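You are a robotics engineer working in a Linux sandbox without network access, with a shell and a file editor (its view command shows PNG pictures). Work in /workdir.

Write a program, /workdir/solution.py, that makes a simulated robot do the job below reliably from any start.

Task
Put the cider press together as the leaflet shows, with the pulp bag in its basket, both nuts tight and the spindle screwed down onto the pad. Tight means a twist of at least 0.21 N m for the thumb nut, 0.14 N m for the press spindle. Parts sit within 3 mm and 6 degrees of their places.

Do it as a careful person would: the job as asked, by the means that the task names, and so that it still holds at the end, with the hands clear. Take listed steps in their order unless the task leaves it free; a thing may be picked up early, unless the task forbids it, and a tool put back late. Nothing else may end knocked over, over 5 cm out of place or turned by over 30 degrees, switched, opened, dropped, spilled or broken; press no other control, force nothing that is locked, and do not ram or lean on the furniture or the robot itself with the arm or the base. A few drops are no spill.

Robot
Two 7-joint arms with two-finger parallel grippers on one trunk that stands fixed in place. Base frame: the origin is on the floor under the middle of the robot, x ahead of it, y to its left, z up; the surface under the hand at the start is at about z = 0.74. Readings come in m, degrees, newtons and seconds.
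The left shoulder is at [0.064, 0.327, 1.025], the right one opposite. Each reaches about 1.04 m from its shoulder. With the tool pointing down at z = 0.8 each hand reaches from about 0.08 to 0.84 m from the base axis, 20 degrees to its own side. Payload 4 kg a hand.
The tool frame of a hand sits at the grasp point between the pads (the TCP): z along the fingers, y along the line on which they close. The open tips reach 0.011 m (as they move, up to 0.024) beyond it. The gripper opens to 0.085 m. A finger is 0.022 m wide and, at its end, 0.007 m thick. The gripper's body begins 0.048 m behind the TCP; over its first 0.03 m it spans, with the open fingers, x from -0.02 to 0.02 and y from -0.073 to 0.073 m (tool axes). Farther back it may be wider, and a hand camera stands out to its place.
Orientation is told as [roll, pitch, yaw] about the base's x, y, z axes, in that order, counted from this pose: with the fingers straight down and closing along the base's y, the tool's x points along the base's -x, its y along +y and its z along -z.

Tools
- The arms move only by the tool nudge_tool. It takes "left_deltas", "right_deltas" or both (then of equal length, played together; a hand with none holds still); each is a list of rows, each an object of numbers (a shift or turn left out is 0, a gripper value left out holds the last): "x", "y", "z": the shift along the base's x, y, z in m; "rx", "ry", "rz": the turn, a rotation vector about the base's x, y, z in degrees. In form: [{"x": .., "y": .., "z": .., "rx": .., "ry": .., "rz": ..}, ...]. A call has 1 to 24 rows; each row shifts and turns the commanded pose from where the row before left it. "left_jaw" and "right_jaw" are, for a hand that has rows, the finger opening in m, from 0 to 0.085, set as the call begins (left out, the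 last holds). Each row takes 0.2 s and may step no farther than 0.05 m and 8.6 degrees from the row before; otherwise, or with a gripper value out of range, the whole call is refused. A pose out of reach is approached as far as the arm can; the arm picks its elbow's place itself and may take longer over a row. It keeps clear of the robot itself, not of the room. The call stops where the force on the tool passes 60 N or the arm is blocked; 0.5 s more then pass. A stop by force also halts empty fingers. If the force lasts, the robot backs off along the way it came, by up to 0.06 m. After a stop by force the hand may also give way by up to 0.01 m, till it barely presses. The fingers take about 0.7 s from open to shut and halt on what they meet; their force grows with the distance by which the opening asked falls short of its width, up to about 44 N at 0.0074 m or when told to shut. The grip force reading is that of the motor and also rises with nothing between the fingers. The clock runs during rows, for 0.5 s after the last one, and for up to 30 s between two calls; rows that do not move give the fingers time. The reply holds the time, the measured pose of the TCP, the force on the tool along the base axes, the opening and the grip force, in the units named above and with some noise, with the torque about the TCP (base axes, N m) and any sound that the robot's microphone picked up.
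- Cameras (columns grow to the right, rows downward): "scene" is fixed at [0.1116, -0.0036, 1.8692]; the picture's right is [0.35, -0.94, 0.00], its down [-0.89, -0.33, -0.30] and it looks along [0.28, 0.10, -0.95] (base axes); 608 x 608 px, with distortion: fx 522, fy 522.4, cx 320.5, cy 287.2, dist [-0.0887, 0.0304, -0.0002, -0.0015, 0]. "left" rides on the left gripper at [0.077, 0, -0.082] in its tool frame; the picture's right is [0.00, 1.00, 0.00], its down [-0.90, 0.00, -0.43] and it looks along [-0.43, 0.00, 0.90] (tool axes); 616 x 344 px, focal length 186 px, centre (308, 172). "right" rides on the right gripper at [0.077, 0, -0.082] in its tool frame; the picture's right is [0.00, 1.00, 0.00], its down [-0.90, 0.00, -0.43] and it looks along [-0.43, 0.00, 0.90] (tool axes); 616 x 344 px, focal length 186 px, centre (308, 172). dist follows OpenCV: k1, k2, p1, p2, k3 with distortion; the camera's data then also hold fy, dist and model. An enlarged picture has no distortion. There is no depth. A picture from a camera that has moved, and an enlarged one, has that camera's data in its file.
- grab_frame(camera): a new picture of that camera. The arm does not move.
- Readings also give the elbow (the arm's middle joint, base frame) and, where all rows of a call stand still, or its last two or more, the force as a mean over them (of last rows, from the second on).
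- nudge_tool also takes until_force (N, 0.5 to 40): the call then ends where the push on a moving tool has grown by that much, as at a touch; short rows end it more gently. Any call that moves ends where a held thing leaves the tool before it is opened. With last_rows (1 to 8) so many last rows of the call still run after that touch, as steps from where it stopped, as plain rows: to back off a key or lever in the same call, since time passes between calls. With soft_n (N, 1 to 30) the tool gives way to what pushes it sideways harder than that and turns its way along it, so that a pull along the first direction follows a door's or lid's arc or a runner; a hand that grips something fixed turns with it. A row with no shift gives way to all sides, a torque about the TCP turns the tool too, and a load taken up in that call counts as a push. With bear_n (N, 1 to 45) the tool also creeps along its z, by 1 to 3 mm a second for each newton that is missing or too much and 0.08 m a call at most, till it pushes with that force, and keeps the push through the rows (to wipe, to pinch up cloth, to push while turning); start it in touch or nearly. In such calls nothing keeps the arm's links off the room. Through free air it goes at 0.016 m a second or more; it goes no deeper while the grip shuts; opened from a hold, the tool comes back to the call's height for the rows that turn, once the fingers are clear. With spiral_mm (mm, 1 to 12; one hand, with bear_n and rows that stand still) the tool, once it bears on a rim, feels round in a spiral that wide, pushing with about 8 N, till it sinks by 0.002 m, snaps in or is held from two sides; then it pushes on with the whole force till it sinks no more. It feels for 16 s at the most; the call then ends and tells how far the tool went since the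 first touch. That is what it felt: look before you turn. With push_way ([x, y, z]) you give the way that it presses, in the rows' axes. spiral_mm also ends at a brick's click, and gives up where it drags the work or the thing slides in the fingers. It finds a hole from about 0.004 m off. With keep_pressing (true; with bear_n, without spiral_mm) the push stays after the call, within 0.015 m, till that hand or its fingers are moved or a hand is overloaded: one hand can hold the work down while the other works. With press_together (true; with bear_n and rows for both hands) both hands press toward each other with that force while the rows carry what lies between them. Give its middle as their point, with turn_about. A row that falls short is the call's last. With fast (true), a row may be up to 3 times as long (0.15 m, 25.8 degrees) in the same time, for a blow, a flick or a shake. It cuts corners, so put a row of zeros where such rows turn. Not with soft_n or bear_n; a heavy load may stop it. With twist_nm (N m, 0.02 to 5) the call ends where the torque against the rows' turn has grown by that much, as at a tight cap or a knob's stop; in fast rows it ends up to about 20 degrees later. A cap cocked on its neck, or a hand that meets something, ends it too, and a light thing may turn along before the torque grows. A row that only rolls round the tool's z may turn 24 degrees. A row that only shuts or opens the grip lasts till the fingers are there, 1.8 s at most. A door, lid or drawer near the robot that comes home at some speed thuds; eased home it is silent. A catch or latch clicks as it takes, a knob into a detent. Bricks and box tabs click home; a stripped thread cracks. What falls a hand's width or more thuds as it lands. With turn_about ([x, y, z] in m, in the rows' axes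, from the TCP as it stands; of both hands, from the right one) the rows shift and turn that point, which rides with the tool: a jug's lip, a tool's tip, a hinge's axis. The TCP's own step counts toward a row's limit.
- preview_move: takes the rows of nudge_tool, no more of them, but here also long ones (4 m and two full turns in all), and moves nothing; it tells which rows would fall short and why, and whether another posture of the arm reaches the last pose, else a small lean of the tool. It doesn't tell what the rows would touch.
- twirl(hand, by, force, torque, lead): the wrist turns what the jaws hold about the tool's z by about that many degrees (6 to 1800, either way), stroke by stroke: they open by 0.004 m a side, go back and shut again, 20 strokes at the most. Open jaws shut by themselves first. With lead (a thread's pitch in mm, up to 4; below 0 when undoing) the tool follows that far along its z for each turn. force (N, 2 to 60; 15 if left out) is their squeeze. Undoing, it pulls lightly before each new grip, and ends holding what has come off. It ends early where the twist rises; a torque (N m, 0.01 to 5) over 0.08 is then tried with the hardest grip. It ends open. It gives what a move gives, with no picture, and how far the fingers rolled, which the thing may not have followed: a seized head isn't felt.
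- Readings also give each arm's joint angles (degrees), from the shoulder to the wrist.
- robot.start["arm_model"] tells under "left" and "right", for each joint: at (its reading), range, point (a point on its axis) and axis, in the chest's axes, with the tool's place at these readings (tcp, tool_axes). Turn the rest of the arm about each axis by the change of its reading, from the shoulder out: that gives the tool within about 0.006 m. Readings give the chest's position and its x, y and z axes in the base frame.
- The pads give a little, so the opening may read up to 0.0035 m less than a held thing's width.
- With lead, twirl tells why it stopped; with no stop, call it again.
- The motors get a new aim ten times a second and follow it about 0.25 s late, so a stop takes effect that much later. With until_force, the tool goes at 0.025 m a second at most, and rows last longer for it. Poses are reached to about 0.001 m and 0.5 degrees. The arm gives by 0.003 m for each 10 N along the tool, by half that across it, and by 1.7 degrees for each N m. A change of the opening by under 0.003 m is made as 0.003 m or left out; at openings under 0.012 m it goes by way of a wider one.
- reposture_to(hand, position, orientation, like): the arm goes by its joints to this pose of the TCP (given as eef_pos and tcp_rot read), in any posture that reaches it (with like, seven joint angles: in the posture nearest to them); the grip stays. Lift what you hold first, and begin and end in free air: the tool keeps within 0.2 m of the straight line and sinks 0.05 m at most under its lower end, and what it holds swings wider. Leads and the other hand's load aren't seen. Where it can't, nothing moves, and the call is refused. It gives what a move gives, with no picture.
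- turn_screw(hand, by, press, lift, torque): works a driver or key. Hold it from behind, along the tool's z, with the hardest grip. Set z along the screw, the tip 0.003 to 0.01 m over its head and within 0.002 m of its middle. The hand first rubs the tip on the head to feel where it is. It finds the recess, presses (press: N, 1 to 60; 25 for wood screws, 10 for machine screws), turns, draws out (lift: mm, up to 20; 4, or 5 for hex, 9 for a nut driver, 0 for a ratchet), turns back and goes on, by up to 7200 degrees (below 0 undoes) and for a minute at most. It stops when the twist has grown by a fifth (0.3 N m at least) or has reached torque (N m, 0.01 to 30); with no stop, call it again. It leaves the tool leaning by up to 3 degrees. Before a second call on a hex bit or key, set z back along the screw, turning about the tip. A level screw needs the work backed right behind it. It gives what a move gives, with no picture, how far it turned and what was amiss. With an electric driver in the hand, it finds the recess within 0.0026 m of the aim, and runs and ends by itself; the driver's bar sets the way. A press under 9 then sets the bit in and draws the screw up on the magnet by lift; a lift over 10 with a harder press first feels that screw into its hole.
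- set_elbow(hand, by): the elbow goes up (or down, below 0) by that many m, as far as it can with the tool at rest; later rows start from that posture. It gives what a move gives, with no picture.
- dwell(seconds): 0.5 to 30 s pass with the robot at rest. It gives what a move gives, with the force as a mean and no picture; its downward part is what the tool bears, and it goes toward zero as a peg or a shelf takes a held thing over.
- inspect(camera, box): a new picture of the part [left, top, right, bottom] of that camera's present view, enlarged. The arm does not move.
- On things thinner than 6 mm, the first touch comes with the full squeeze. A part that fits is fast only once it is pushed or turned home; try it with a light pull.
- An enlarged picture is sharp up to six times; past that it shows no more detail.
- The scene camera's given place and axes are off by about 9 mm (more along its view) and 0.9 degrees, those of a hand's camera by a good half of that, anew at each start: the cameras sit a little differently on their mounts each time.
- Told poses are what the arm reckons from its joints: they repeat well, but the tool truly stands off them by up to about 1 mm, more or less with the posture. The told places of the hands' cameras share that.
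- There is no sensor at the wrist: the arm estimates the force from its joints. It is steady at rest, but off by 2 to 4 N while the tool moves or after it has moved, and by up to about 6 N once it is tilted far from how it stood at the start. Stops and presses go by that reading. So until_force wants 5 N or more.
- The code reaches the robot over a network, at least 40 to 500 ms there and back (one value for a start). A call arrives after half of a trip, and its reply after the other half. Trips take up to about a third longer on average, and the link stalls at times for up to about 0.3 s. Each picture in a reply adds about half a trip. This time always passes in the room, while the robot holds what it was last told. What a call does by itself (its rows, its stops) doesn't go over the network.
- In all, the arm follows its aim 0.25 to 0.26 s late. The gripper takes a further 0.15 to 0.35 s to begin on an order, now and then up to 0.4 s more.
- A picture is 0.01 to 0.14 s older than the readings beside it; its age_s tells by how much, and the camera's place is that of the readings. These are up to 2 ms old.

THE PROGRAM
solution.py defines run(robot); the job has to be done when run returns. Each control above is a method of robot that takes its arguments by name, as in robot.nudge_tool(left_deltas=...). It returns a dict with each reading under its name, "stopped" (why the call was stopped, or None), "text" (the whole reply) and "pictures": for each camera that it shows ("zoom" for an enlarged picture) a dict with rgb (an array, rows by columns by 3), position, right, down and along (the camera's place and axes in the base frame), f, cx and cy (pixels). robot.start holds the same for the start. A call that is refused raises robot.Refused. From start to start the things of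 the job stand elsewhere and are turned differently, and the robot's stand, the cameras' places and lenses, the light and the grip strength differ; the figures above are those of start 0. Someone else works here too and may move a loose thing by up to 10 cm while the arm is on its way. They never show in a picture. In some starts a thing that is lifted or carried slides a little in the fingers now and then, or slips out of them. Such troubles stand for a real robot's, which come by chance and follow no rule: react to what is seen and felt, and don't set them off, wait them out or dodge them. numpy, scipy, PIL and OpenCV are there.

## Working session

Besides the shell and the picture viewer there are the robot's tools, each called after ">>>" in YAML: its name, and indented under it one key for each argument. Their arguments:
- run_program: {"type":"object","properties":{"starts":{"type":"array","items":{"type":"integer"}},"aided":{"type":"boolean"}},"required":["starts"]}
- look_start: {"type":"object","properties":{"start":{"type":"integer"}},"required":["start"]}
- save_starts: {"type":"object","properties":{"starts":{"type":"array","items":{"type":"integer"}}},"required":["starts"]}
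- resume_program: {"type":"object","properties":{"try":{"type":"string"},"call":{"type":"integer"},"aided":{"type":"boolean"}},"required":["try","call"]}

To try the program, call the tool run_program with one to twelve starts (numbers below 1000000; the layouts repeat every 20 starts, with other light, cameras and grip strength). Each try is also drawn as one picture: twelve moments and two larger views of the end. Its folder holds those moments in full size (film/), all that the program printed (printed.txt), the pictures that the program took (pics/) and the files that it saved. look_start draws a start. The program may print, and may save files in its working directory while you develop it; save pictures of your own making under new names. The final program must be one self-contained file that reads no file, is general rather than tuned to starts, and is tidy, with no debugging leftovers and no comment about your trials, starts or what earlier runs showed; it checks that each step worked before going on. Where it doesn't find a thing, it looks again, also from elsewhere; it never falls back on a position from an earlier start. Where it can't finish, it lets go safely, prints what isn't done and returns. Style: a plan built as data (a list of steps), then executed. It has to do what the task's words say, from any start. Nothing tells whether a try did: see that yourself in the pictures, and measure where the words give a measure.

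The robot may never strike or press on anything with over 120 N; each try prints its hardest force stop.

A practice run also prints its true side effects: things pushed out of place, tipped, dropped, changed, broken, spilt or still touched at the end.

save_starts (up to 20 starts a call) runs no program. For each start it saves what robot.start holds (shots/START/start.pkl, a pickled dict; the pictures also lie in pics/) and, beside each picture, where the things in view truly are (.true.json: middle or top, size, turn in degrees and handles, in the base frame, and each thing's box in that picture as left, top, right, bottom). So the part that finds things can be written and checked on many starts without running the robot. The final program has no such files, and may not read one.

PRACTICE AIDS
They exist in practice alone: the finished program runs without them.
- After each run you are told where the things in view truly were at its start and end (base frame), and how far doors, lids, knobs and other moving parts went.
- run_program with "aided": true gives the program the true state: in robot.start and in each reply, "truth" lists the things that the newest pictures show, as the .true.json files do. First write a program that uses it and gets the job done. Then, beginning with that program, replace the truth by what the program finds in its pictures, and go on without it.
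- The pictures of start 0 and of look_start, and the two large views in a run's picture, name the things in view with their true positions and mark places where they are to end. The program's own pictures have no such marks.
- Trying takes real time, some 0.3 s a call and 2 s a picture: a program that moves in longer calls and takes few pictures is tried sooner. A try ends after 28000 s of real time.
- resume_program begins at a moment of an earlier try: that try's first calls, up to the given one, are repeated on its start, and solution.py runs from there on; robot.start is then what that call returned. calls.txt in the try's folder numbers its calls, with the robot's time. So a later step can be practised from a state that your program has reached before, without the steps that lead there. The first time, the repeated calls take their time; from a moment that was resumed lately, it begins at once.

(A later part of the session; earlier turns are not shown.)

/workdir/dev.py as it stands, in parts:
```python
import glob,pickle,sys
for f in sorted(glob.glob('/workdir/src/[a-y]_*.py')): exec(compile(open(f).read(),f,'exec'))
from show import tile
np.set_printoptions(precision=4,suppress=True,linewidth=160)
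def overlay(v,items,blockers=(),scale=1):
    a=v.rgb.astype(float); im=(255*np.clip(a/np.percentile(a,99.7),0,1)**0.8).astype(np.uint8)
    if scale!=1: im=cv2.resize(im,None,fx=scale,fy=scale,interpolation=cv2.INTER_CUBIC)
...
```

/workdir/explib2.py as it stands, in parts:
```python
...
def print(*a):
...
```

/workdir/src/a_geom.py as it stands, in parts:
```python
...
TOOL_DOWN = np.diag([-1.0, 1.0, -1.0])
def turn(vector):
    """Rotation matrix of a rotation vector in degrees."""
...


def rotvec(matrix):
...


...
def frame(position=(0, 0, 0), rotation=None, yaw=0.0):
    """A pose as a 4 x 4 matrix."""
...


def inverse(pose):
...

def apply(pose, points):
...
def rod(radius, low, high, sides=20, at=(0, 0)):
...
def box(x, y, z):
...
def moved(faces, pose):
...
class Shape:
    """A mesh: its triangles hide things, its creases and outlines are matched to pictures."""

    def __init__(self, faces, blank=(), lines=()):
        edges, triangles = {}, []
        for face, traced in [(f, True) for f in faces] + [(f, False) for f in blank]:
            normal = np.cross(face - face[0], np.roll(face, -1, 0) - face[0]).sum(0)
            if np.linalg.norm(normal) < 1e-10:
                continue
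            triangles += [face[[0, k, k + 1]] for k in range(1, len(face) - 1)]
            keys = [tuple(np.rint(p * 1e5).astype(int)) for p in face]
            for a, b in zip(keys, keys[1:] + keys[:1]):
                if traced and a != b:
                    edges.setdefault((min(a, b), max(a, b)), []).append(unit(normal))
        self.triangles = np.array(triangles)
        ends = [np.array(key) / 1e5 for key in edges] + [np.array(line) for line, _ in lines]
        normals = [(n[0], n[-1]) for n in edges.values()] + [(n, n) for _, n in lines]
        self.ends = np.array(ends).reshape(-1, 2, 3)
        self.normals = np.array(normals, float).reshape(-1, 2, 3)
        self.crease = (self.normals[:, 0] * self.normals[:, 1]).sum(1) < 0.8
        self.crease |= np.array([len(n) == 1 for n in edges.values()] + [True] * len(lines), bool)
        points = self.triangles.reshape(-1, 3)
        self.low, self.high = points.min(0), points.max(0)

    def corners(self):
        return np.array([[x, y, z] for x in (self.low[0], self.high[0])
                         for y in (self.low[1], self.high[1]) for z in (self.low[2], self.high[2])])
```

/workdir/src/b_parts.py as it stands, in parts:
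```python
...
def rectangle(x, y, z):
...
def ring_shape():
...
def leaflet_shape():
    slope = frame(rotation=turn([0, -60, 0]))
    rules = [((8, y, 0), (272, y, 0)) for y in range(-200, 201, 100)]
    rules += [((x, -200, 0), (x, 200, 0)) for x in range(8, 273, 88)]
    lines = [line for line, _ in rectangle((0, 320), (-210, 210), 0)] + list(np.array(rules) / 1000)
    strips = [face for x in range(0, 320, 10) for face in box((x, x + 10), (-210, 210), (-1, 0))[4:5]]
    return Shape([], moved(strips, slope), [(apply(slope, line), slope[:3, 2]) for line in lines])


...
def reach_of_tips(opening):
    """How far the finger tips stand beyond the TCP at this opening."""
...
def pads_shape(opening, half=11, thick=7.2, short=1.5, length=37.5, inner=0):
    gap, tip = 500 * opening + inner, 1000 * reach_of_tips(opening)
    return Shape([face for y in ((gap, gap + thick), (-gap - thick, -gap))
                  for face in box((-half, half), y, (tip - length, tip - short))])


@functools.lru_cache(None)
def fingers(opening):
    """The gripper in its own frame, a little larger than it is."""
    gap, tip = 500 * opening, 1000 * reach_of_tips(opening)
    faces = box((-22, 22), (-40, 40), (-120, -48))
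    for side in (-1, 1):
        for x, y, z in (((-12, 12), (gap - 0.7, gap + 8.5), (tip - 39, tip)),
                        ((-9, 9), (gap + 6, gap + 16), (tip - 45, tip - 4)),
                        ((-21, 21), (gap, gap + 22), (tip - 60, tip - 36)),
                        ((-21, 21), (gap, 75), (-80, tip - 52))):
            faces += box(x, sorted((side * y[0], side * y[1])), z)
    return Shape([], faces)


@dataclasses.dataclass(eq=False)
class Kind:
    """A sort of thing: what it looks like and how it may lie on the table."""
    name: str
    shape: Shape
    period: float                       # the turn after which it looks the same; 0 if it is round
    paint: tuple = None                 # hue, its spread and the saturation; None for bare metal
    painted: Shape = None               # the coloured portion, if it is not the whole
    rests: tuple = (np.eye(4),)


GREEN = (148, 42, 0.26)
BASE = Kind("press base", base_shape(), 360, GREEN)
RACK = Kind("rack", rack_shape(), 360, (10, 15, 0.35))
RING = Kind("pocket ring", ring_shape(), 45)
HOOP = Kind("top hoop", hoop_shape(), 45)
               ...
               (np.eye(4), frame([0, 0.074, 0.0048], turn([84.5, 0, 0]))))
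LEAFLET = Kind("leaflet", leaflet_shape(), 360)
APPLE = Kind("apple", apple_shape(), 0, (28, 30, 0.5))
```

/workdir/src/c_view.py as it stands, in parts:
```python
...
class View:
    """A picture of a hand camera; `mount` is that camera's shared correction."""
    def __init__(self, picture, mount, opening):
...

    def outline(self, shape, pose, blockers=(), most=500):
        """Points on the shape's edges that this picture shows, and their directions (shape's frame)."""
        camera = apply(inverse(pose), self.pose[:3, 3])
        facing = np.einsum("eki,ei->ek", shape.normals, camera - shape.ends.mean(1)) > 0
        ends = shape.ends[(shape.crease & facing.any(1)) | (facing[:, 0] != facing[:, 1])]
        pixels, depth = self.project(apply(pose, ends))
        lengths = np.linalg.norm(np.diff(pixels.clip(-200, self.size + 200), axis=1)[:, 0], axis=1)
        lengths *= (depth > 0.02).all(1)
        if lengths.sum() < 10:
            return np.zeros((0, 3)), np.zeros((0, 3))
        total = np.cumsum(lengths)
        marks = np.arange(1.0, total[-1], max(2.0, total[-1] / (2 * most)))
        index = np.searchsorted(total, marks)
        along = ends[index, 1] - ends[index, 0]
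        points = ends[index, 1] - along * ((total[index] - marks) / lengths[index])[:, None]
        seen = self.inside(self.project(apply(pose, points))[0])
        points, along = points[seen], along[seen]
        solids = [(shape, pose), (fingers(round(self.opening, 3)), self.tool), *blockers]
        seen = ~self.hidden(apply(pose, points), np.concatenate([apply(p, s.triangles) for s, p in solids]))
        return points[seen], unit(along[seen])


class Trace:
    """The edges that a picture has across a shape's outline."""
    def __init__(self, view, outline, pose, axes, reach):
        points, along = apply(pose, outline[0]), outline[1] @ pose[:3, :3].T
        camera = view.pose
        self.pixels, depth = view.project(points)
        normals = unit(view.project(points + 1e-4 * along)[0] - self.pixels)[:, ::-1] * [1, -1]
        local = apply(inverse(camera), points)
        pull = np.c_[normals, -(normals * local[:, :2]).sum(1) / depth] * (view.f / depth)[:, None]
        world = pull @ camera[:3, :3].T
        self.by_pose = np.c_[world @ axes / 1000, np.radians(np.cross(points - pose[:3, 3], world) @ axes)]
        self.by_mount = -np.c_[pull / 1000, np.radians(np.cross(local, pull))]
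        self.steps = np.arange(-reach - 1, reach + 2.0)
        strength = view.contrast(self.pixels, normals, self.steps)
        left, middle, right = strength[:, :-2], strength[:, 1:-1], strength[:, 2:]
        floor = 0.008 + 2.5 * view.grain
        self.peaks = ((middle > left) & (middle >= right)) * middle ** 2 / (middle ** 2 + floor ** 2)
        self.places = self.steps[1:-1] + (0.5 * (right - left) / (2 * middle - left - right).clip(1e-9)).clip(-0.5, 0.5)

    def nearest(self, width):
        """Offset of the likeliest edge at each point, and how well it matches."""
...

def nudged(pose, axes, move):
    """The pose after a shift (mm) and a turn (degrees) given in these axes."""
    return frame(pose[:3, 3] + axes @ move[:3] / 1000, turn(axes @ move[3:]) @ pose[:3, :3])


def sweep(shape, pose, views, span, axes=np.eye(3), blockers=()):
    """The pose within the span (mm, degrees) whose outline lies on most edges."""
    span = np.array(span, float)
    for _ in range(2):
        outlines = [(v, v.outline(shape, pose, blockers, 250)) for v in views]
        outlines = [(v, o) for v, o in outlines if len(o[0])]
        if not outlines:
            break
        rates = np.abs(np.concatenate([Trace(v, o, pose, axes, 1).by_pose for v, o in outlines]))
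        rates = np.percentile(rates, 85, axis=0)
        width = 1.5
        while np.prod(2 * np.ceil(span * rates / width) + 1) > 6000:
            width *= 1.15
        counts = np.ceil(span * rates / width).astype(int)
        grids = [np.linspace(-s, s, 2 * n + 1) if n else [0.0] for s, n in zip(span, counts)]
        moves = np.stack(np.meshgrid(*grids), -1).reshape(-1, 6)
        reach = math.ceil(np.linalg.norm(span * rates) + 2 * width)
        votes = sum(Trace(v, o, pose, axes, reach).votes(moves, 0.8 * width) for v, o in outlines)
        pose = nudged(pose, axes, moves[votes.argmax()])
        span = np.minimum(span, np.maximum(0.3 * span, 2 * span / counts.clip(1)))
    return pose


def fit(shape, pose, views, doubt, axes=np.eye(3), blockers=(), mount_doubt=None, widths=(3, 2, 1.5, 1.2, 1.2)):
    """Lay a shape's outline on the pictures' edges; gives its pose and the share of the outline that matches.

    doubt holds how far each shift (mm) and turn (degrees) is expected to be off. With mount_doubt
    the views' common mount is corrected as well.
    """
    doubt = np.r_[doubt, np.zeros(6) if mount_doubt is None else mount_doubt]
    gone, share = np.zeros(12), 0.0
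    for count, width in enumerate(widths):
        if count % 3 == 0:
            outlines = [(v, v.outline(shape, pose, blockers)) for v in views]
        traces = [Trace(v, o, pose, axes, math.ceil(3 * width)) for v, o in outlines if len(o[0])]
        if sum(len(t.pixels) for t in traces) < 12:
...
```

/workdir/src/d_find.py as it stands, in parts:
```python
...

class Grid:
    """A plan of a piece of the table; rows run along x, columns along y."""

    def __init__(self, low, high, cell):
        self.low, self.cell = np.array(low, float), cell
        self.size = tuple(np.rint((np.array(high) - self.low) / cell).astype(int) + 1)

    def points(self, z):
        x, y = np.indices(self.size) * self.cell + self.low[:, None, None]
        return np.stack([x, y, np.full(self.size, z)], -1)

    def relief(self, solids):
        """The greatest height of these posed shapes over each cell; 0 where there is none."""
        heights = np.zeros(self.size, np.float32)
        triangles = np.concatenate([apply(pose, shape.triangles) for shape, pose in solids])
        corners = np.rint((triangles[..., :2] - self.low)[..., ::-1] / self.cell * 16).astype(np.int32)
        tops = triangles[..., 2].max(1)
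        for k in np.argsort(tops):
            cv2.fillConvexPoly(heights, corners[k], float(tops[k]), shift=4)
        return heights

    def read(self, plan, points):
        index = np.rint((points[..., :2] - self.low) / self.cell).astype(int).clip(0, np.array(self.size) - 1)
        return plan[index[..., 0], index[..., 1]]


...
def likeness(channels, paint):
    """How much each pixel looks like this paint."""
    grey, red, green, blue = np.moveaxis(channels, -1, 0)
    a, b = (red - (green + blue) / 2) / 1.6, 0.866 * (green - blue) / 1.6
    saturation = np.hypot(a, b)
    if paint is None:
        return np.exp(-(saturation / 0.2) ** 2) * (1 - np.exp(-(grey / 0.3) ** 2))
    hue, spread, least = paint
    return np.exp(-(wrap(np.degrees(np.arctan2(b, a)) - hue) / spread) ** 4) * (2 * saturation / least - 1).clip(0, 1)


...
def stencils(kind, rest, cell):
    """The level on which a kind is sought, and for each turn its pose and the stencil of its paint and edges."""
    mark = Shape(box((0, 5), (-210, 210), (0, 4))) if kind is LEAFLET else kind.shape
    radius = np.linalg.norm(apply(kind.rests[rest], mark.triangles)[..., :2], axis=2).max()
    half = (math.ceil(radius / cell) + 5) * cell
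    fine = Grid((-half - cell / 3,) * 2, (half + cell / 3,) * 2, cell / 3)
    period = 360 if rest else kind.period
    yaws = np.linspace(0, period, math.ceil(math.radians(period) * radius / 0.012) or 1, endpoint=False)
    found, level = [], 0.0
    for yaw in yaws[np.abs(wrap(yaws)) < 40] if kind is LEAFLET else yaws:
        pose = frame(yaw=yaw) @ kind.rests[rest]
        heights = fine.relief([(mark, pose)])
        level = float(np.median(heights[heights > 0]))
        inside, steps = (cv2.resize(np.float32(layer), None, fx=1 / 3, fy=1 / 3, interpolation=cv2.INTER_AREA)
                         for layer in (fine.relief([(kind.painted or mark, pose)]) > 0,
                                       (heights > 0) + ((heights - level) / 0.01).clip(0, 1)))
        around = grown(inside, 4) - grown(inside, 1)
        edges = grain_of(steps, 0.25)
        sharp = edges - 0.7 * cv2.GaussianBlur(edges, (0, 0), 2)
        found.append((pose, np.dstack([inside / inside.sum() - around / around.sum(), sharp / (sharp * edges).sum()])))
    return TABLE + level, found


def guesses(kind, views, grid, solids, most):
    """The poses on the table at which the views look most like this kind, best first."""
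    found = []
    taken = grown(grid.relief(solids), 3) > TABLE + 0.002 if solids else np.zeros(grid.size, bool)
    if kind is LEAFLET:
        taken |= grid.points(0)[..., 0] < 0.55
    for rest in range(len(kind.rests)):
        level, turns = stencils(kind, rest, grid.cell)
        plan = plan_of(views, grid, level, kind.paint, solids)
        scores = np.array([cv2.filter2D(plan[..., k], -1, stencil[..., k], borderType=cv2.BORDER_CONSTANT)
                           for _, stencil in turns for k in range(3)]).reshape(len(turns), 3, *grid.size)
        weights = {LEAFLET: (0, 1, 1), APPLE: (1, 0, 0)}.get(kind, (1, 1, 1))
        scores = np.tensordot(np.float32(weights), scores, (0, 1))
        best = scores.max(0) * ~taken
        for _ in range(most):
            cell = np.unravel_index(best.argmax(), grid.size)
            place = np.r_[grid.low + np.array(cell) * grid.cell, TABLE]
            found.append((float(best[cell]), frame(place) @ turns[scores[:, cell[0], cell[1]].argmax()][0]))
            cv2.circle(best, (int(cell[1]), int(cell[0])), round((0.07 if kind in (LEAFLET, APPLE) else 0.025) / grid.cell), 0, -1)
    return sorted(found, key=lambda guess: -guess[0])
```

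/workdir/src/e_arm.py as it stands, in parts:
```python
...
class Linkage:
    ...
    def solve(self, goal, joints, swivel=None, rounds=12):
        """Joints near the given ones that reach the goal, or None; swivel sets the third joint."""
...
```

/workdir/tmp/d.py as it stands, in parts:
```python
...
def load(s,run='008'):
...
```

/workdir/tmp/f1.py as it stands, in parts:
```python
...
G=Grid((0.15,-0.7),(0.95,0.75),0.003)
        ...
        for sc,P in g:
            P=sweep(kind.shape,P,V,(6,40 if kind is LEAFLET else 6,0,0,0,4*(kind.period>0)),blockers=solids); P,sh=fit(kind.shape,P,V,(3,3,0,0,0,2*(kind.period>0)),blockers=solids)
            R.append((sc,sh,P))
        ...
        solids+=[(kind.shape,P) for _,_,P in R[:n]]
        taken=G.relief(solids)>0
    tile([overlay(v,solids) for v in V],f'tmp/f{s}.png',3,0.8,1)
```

```bash
cd /workdir && python3 - <<'E'
p='/workdir/src/d_find.py'
s=open(p).read()
s=s.replace('''    if paint is None:
        return np.exp(-(saturation / 0.2) ** 2) * (1 - np.exp(-(grey / 0.3) ** 2))
''','''    if paint is None:
        return np.exp(-(saturation / 0.3) ** 2) * (-grey / 1.5).clip(0, 1)
''')
s=s.replace("{LEAFLET: (0, 1, 1), APPLE","{LEAFLET: (0, 1, 1), HOOP: (0, 1, 1), RING: (2, 1, 1), APPLE")
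s=s.replace("edges - 0.7 * cv2","edges - SH * cv2")
s=s.replace("class Grid:","import os\nSH=float(os.environ.get('SH',0.7))\nclass Grid:")
open(p,'w').write(s)
p='/workdir/src/b_parts.py'
s=open(p).read().replace('RING = Kind("pocket ring", ring_shape(), 45)','''RING = Kind("pocket ring", ring_shape(), 45, None,
            Shape([face for k in range(8) for face in moved(box((49, 59), (-17, 17), (0, 24)), frame(yaw=22.5 + 45 * k))]))''')
open(p,'w').write(s)
p='/workdir/tmp/f1.py'
s=open(p).read().replace("(6,40 if kind is LEAFLET else 6,0,0,0,4*(kind.period>0))","(8,40 if kind is LEAFLET else 8,0,0,0,(8 if kind.period==45 else 4)*(kind.period>0))")
s=s.replace("        taken=G.relief","        if kind is HOOP and os.environ.get('SH'): break\n        taken=G.relief")
open(p,'w').write(s)
E
for sh in 0.7 0.0; do SH=$sh ./py tmp/f1.py 1 2 3 4 5 6 7 8 9 10 | sort -s -k1,2 | grep -E "ring|hoop|leaf" | cut -c3-110 > tmp/r$sh.txt & done; wait; paste tmp/r0.7.txt tmp/r0.0.txt | sed 's/  */ /g'
```

```text
leaflet 0.48/0.54 0.47/0.42 0.55/0.33 err [-1] [0.66 0.017] 0	leaflet 0.58/0.54 0.59/0.42 0.70/0.33 err [-1] [0.66 0.017] 0
leaflet 0.48/0.57 0.43/0.42 0.50/0.17 err [-1] [ 0.702 -0.116] 0	leaflet 0.65/0.57 0.56/0.42 0.56/0.42 err [-1] [ 0.702 -0.116] 0
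leaflet 0.52/0.61 0.48/0.40 0.49/0.30 err [-1] [ 0.81 -0.016] 0	leaflet 0.73/0.61 0.64/0.51 0.67/0.40 err [-1] [ 0.81 -0.016] 0
leaflet 0.60/0.58 0.50/0.44 0.51/0.42 err [-1] [0.744 0.068] 0	leaflet 0.76/0.58 0.64/0.44 0.65/0.42 err [-1] [0.744 0.068] 0
leaflet 0.62/0.62 0.54/0.50 0.53/0.44 err [-1] [ 0.698 -0.007] 0	leaflet 0.82/0.62 0.71/0.50 0.69/0.44 err [-1] [ 0.698 -0.007] 0
leaflet 0.64/0.62 0.58/0.50 0.56/0.49 err [-1] [ 0.662 -0.003] 0	leaflet 0.83/0.54 0.69/0.42 0.71/0.38 err [-1] [ 0.715 -0.102] 0
leaflet 0.66/0.54 0.55/0.42 0.57/0.39 err [-1] [ 0.715 -0.102] 0	leaflet 0.83/0.62 0.75/0.50 0.72/0.43 err [-1] [ 0.662 -0.003] 0
leaflet 0.67/0.56 0.58/0.42 0.56/0.40 err [-1] [0.693 0.115] 0	leaflet 0.87/0.56 0.74/0.42 0.73/0.40 err [-1] [0.693 0.115] 0
leaflet 0.76/0.62 0.65/0.46 0.65/0.42 err [-1] [0.637 0.048] 0	leaflet 0.90/0.57 0.87/0.57 0.77/0.54 err [-1] [ 0.883 -0.266] 0
leaflet 0.91/0.57 0.76/0.54 0.71/0.57 err [-1] [ 0.883 -0.266] 0	leaflet 0.94/0.62 0.81/0.46 0.81/0.42 err [-1] [0.637 0.048] 0
pocket ring 0.90/0.66 0.62/0.46 0.49/0.44 err [1.] [0.238 0.377] 0	pocket ring 1.14/0.66 0.90/0.46 0.71/0.44 err [1.] [0.238 0.377] 0
pocket ring 0.92/0.71 0.68/0.36 0.44/0.45 err [1.] [0.372 0.244] 0	pocket ring 1.17/0.71 0.94/0.36 0.63/0.45 err [1.] [0.372 0.244] 0
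pocket ring 1.02/0.68 0.69/0.36 0.52/0.33 err [1.] [0.296 0.325] 0	pocket ring 1.28/0.68 0.99/0.37 0.70/0.33 err [1.] [0.296 0.325] 0
pocket ring 1.15/0.61 0.72/0.39 0.49/0.31 err [1.] [0.342 0.22 ] 0	pocket ring 1.39/0.61 1.01/0.39 0.68/0.42 err [1.] [0.342 0.22 ] 0
pocket ring 1.02/0.60 0.71/0.36 0.50/0.36 err [2.] [0.297 0.269] 0	pocket ring 1.27/0.60 1.01/0.36 0.75/0.36 err [2.] [0.297 0.269] 0
pocket ring 1.00/0.72 0.63/0.47 0.58/0.30 err [2.] [0.367 0.233] 0	pocket ring 1.26/0.72 0.89/0.47 0.87/0.36 err [2.] [0.367 0.233] 0
pocket ring 0.87/0.66 0.68/0.42 0.54/0.25 err [3.] [0.375 0.248] 0	pocket ring 1.13/0.66 0.98/0.42 0.77/0.45 err [3.] [0.375 0.248] 0
pocket ring 0.86/0.71 0.55/0.45 0.46/0.43 err [1.] [0.429 0.301] 0	pocket ring 1.10/0.71 0.82/0.44 0.69/0.34 err [1.] [0.429 0.301] 0
pocket ring 0.98/0.68 0.64/0.38 0.54/0.38 err [1.] [0.339 0.301] 0	pocket ring 1.24/0.68 0.92/0.38 0.80/0.38 err [1.] [0.339 0.301] 0
pocket ring 1.14/0.75 0.74/0.38 0.47/0.34 err [1.] [0.366 0.336] 0	pocket ring 1.37/0.75 1.02/0.39 0.72/0.34 err [1.] [0.366 0.336] 0
top hoop 0.46/0.70 0.28/0.60 0.27/0.47 err [1.] [ 0.327 -0.153] 0	top hoop 0.69/0.70 0.48/0.44 0.46/0.37 err [1.] [ 0.327 -0.153] 0
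top hoop 0.44/0.81 0.27/0.47 0.25/0.39 err [0.] [ 0.412 -0.245] 0	top hoop 0.65/0.81 0.48/0.44 0.39/0.38 err [0.] [ 0.412 -0.245] 0
top hoop 0.54/0.78 0.32/0.44 0.30/0.41 err [2.] [ 0.34 -0.134] 0	top hoop 0.79/0.78 0.55/0.44 0.53/0.41 err [2.] [ 0.34 -0.134] 0
top hoop 0.48/0.79 0.34/0.48 0.28/0.51 err [1.] [ 0.389 -0.289] 0	top hoop 0.73/0.79 0.59/0.48 0.45/0.39 err [1.] [ 0.389 -0.289] 0
top hoop 0.53/0.77 0.36/0.40 0.27/0.44 err [3.] [ 0.33 -0.249] 0	top hoop 0.79/0.77 0.59/0.40 0.51/0.44 err [3.] [ 0.33 -0.249] 0
top hoop 0.50/0.72 0.31/0.38 0.27/0.29 err [2.] [ 0.443 -0.286] 0	top hoop 0.74/0.72 0.58/0.38 0.45/0.39 err [2.] [ 0.443 -0.286] 0
top hoop 0.52/0.58 0.29/0.38 0.27/0.38 err [3.] [ 0.357 -0.311] 0	top hoop 0.77/0.58 0.54/0.38 0.45/0.38 err [3.] [ 0.357 -0.311] 0
top hoop 0.47/0.75 0.26/0.45 0.24/0.41 err [0.] [ 0.463 -0.181] 0	top hoop 0.70/0.75 0.46/0.45 0.45/0.41 err [0.] [ 0.463 -0.181] 0
top hoop 0.48/0.84 0.30/0.47 0.26/0.49 err [2.] [ 0.345 -0.197] 0	top hoop 0.73/0.84 0.54/0.47 0.45/0.39 err [2.] [ 0.345 -0.197] 0
top hoop 0.53/0.81 0.32/0.44 0.24/0.32 err [0.] [ 0.361 -0.181] 0	top hoop 0.78/0.81 0.52/0.43 0.43/0.34 err [0.] [ 0.361 -0.181] 0
```

```bash
cd /workdir && python3 - <<'E'
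p='/workdir/src/c_view.py'
s=open(p).read()
s=s.replace("        solids = [(shape, pose), (fingers(round(self.opening, 3)), self.tool), *blockers]\n",
"        solids = [(shape, pose), *blockers]\n        if pose is not self.tool:\n            solids.append((fingers(round(self.opening, 3)), self.tool))\n")
s=s.replace("self.by_pose = np.c_[world @ axes / 1000, np.radians(np.cross(points - pose[:3, 3], world) @ axes)]",
"self.by_pose = np.c_[world @ axes[:3, :3] / 1000, np.radians(np.cross(points - axes[:3, 3], world) @ axes[:3, :3])]")
i=s.index('def nudged')
s=s[:i]+'''def nudged(pose, axes, move):
    """The pose after a shift (mm) along these axes and a turn (degrees) about them."""
    return axes @ frame(move[:3] / 1000, turn(move[3:])) @ inverse(axes) @ pose


def sweep(shape, pose, views, span, axes=None, blockers=()):
    """The pose within the span (mm, degrees) whose outline lies on most edges."""
    span = np.array(span, float)
    axes = frame(pose[:3, 3]) if axes is None else axes
    for _ in range(2):
        outlines = [(v, v.outline(shape, pose, blockers, 250)) for v in views]
        outlines = [(v, o) for v, o in outlines if len(o[0])]
        if not outlines:
            break
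        rates = np.abs(np.concatenate([Trace(v, o, pose, axes, 1).by_pose for v, o in outlines]))
        rates = np.percentile(rates, 85, axis=0)
        width = 1.5
        while np.prod(2 * np.ceil(span * rates / width) + 1) > 6000:
            width *= 1.15
        counts = np.ceil(span * rates / width).astype(int)
        grids = [np.linspace(-s, s, 2 * n + 1) if n else [0.0] for s, n in zip(span, counts)]
        moves = np.stack(np.meshgrid(*grids), -1).reshape(-1, 6)
        reach = math.ceil(np.linalg.norm(span * rates) + 2 * width)
        votes = sum(Trace(v, o, pose, axes, reach).votes(moves, 0.8 * width) for v, o in outlines)
        pose = nudged(pose, axes, moves[votes.argmax()])
        span = np.minimum(span, np.maximum(0.3 * span, 2 * span / counts.clip(1)))
    return pose


def fit(shape, pose, views, doubt, axes=None, blockers=(), pad_views=(), widths=(4, 3, 2, 1.5, 1.2, 1.2)):
    """Lay a shape's outline on the pictures' edges; gives its pose and the share of the outline that matches.

    doubt holds how far each shift (mm) and turn (degrees) is expected to be off. With pictures of the
    finger pads the views' common mount is corrected as well.
    """
    doubt = np.r_[doubt, np.array([3, 3, 3, 0.5, 0.5, 0.5]) * bool(pad_views)]
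    axes = frame(pose[:3, 3]) if axes is None else axes
    pads = [(v, v.outline(pads_shape(v.opening), v.tool)) for v in pad_views]
    gone, share = np.zeros(12), 0.0
    for count, width in enumerate(widths):
        if count % 3 == 0:
            outlines = [(v, v.outline(shape, pose, blockers)) for v in views]
        traces = [Trace(v, o, pose, axes, math.ceil(3 * width)) for v, o in outlines if len(o[0])]
        if sum(len(t.pixels) for t in traces) < 12:
            return pose, 0.0
        for view, outline in pads:
            traces.append(Trace(view, outline, view.tool, axes, math.ceil(3 * width)))
            traces[-1].by_pose *= 0
        offsets, matches = np.concatenate([t.nearest(width) for t in traces], 1)
        rates = np.concatenate([np.c_[t.by_pose, t.by_mount] for t in traces]) * doubt
        weighted = rates.T * (matches / (4 * width ** 2))
        step = np.linalg.solve(weighted @ rates + np.eye(12), weighted @ offsets - gone)
        gone += step
        pose, share = nudged(pose, axes, (step * doubt)[:6]), float(matches.mean())
        if pad_views:
            views[0].mount[:] = views[0].mount @ nudged(np.eye(4), np.eye(4), (step * doubt)[6:])
    return pose, share


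def mount_by_pads(view):
    """Shift the camera's mount so that the finger pads are seen where they are."""
    shape = pads_shape(view.opening)
    offset = np.zeros(3)
    for span in (15, 4):
        axes = frame(apply(view.tool, [0, 0, 0]), view.pose[:3, :3])
        seen = sweep(shape, view.tool, [view], (span, span, 1.3 * span, 0, 0, 0), axes)
        view.mount[:3, 3] -= (seen[:3, 3] - view.tool[:3, 3]) @ view.told[:3, :3]
'''
s=s.replace("    offset = np.zeros(3)\n","")
s=s.replace('''    def outline(self, shape, pose, blockers=(), most=500):''','''    def outline(self, shape, pose, blockers=(), most=500):''')
s=s.replace("        if pose is not self.tool:\n","        if shape.solid:\n")
open(p,'w').write(s)
p='/workdir/src/a_geom.py'
s=open(p).read()
s=s.replace("    def __init__(self, faces, blank=(), lines=()):\n        edges, triangles = {}, []","    def __init__(self, faces, blank=(), lines=(), behind_fingers=True):\n        self.behind_fingers = behind_fingers\n        edges, triangles = {}, []")
s=s.replace('''    def corners(self):''','''    def dots(self, spacing):
        """Points all over the surface."""
        count = math.ceil(np.linalg.norm(self.triangles - np.roll(self.triangles, 1, 1), axis=2).max() / spacing)
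        shares = np.array([(a, b, count - a - b) for a in range(count + 1) for b in range(count + 1 - a)]) / count
        points = np.einsum("sk,tki->sti", shares, self.triangles).reshape(-1, 3)
        points = np.concatenate([self.triangles.reshape(-1, 3), points])
        return points[np.unique(np.floor(points / spacing), axis=0, return_index=True)[1]]

    def corners(self):''')
open(p,'w').write(s)
p='/workdir/src/c_view.py'
s=open(p).read().replace("if shape.solid:","if shape.behind_fingers:")
open(p,'w').write(s)
p='/workdir/src/b_parts.py'
s=open(p).read()
s=s.replace("(tip - length, tip - short))])","(tip - length, tip - short))], behind_fingers=False)")
s=s.replace('LEAFLET = Kind("leaflet", leaflet_shape(), 360)','LEAFLET = Kind("leaflet", leaflet_shape(), 360, GREEN, Shape(box((25, 130), (-200, 0), (0, 4))))')
s=s.replace('''@dataclasses.dataclass(eq=False)
class Kind:''','''@functools.lru_cache(None)
def hand_dots(opening):
    """Points on the fingers' ends, and on the rest of the hand with its camera and wrist."""
    gap, tip = 500 * opening, 1000 * reach_of_tips(opening)
    ends, rest = [], box((-21, 21), (-42, 42), (-78, -48)) + rod(46, -300, -78, 12) + box((40, 112), (-24, 24), (-125, -68))
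    for side in (-1, 1):
        for faces, x, y, z in ((ends, 11, (gap, gap + 7.5), (tip - 38, tip)),
                               (ends, 8, (gap + 7, gap + 13), (tip - 38, tip - 9)),
                               (rest, 20, (gap, gap + 22), (tip - 55, tip - 38)),
                               (rest, 20, (gap, gap + 32), (tip - 70, tip - 47)),
                               (rest, 20, (gap, 62 + gap / 4), (-95, tip - 70))):
            faces += box((-x, x), sorted((side * y[0], side * y[1])), z)
    return Shape([], ends).dots(0.004), Shape([], rest).dots(0.012)


@dataclasses.dataclass
class Grip:
    """A way to take a thing between the fingers (mm, in the thing's frame)."""
    point: tuple
    across: tuple                       # the line on which the fingers close
    width: float
    opening: float                      # on the way to it and from it
    depth: float                        # how far the fingers reach down past the point
    pitches: tuple = (0, 8, -8, 16, -16, 24, -24)


@dataclasses.dataclass(eq=False)
class Kind:''')
open(p,'w').write(s)
p='/workdir/src/d_find.py'
s=open(p).read().replace("import os\nSH=float(os.environ.get('SH',0.7))\n","").replace("SH *","0.7 *").replace("LEAFLET: (0, 1, 1)","LEAFLET: (3, 1, 1)")
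open(p,'w').write(s)
E
./py tmp/f1.py 1 2 3 4 5 6 7 8 9 10 | sort -s -k1,2 | grep -E "leaf|spin" | cut -c3-110; ./py -c "
from dev import *
import pickle
print([len(x) for x in hand_dots(0.02)])
st=pickle.load(open('shots/3/start.pkl','rb')); print(st['arm_model']['left']['range'], st['arm_model']['right']['range'])
for s in range(20):
    st=pickle.load(open(f'shots/{s}/start.pkl','rb')); 
    o=[]
    for h in ('left','right'):
        v=View(st['pictures'][h],np.eye(4),0.085); R=Rotation.from_euler('xyz',st[h+'_tcp_rot'],degrees=True).as_matrix()@TOOL_DOWN
        o+=[np.round(st[h+'_eef_pos'],2),rotvec(R@v.tool[:3,:3].T).round(2)]
    if s%3==0: print(*o)
"
```

```text
leaflet         0.91/0.58 0.90/0.57 0.76/0.53 err [-1] [ 0.883 -0.267] 0
[404, 1021]
[[-175.0, 175.0], [-126.0, 126.0], [-175.0, 175.0], [2.0, 145.0], [-175.0, 175.0], [-117.0, 117.0], [-175.0, 175.0]] [[-175.0, 175.0], [-126.0, 126.0], [-175.0, 175.0], [2.0, 145.0], [-175.0, 175.0], [-117.0, 117.0], [-175.0, 175.0]]
[0.44 0.32 1.1 ] [ 0.08 -0.02 -0.13] [ 0.45 -0.1   1.03] [ 0.03  0.02 -0.13]
[0.4  0.22 1.11] [ 0.    0.07 -0.06] [ 0.44 -0.15  1.06] [ 0.03 -0.02  0.  ]
[0.54 0.07 1.03] [-0.04 -0.    0.07] [ 0.41 -0.22  1.1 ] [-0.01  0.03  0.13]
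[0.5  0.21 1.02] [ 0.05 -0.03  0.07] [ 0.52 -0.15  1.02] [ 0.02 -0.06  0.06]
[0.51 0.19 1.02] [ 0.1  -0.04 -0.14] [ 0.5  -0.22  1.06] [ 0.09 -0.01 -0.07]
[0.51 0.4  1.01] [-0.11  0.   -0.06] [ 0.52 -0.16  1.04] [-0.09 -0.05 -0.06]
[0.42 0.18 1.09] [-0.05  0.04 -0.07] [ 0.51 -0.2   1.02] [-0.06  0.04 -0.02]Traceback (most recent call last):
  File "/workdir/tmp/f1.py", line 20, in <module>
    if kind is HOOP and os.environ.get('SH'): break
                        ^^
NameError: name 'os' is not defined. Did you mean: 's'? Or did you forget to import 'os'?
```

```bash
cd /workdir && python3 - <<'E'
p='/workdir/src/b_parts.py'
s=open(p).read()
s=s.replace('LEAFLET = Kind("leaflet", leaflet_shape(), 360, GREEN, Shape(box((25, 130), (-200, 0), (0, 4))))','LEAFLET = Kind("leaflet", leaflet_shape(), 360)')
s=s.replace("for x in range(8, 273, 88)]","for x in range(96, 273, 88)]").replace("rectangle((0, 320), (-210, 210), 0)]","rectangle((0, 320), (-210, 210), 0)[1:]]")
open(p,'w').write(s)
p='/workdir/src/d_find.py'
s=open(p).read().replace("LEAFLET: (3, 1, 1)","LEAFLET: (0, 1, 1)")
open(p,'w').write(s)
E
sed -i "/os.environ/d" tmp/f1.py;  ./py tmp/f1.py 1 2 3 4 5 6 7 8 9 10 | sort -s -k1,2 | grep -E "leaf|spin" | cut -c3-110
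```

```text
leaflet         0.48/0.51 0.47/0.43 0.55/0.32 err [-1] [0.661 0.017] 0
leaflet         0.48/0.57 0.43/0.40 0.46/0.17 err [-1] [ 0.701 -0.116] 0
leaflet         0.52/0.56 0.48/0.29 0.47/0.21 err [-1] [ 0.804 -0.016] 0
leaflet         0.60/0.53 0.51/0.37 0.50/0.36 err [-1] [0.743 0.066] 0
leaflet         0.62/0.60 0.54/0.44 0.53/0.41 err [-1] [ 0.698 -0.007] 0
leaflet         0.64/0.61 0.58/0.45 0.56/0.45 err [-1] [ 0.661 -0.003] 0
leaflet         0.66/0.49 0.55/0.38 0.57/0.31 err [-1] [ 0.715 -0.102] 0
leaflet         0.67/0.59 0.58/0.39 0.47/0.40 err [-1] [0.698 0.116] 0
leaflet         0.71/0.59 0.91/0.41 0.76/0.43 err [-1] [0.658 0.144] 0
leaflet         0.76/0.62 0.65/0.44 0.65/0.40 err [-1] [0.637 0.048] 0
spindle         0.86/0.40 0.58/0.58 0.51/0.32 err [-1] [ 0.661 -0.272] 0
spindle         0.96/0.58 0.55/0.39 0.77/0.26 err [-1] [0.588 0.478] 0
spindle         0.96/0.71 0.88/0.38 0.85/0.34 err [-1] [0.752 0.385] 84
spindle         1.00/0.81 0.59/0.38 0.52/0.37 err [-1] [0.506 0.402] 0
spindle         1.09/0.68 0.98/0.37 0.87/0.39 err [-1] [0.529 0.07 ] 84
spindle         1.12/0.74 0.53/0.41 0.46/0.39 err [-1] [0.688 0.476] 84
spindle         1.15/0.54 0.47/0.45 0.51/0.33 err [-1] [0.679 0.209] 84
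spindle         1.15/0.76 0.87/0.60 0.85/0.33 err [-1] [0.453 0.542] 84
spindle         1.18/0.57 0.69/0.26 0.62/0.28 err [-1] [0.545 0.254] 84
spindle         1.29/0.72 0.46/0.46 0.45/0.46 err [-1] [0.571 0.333] 0
```

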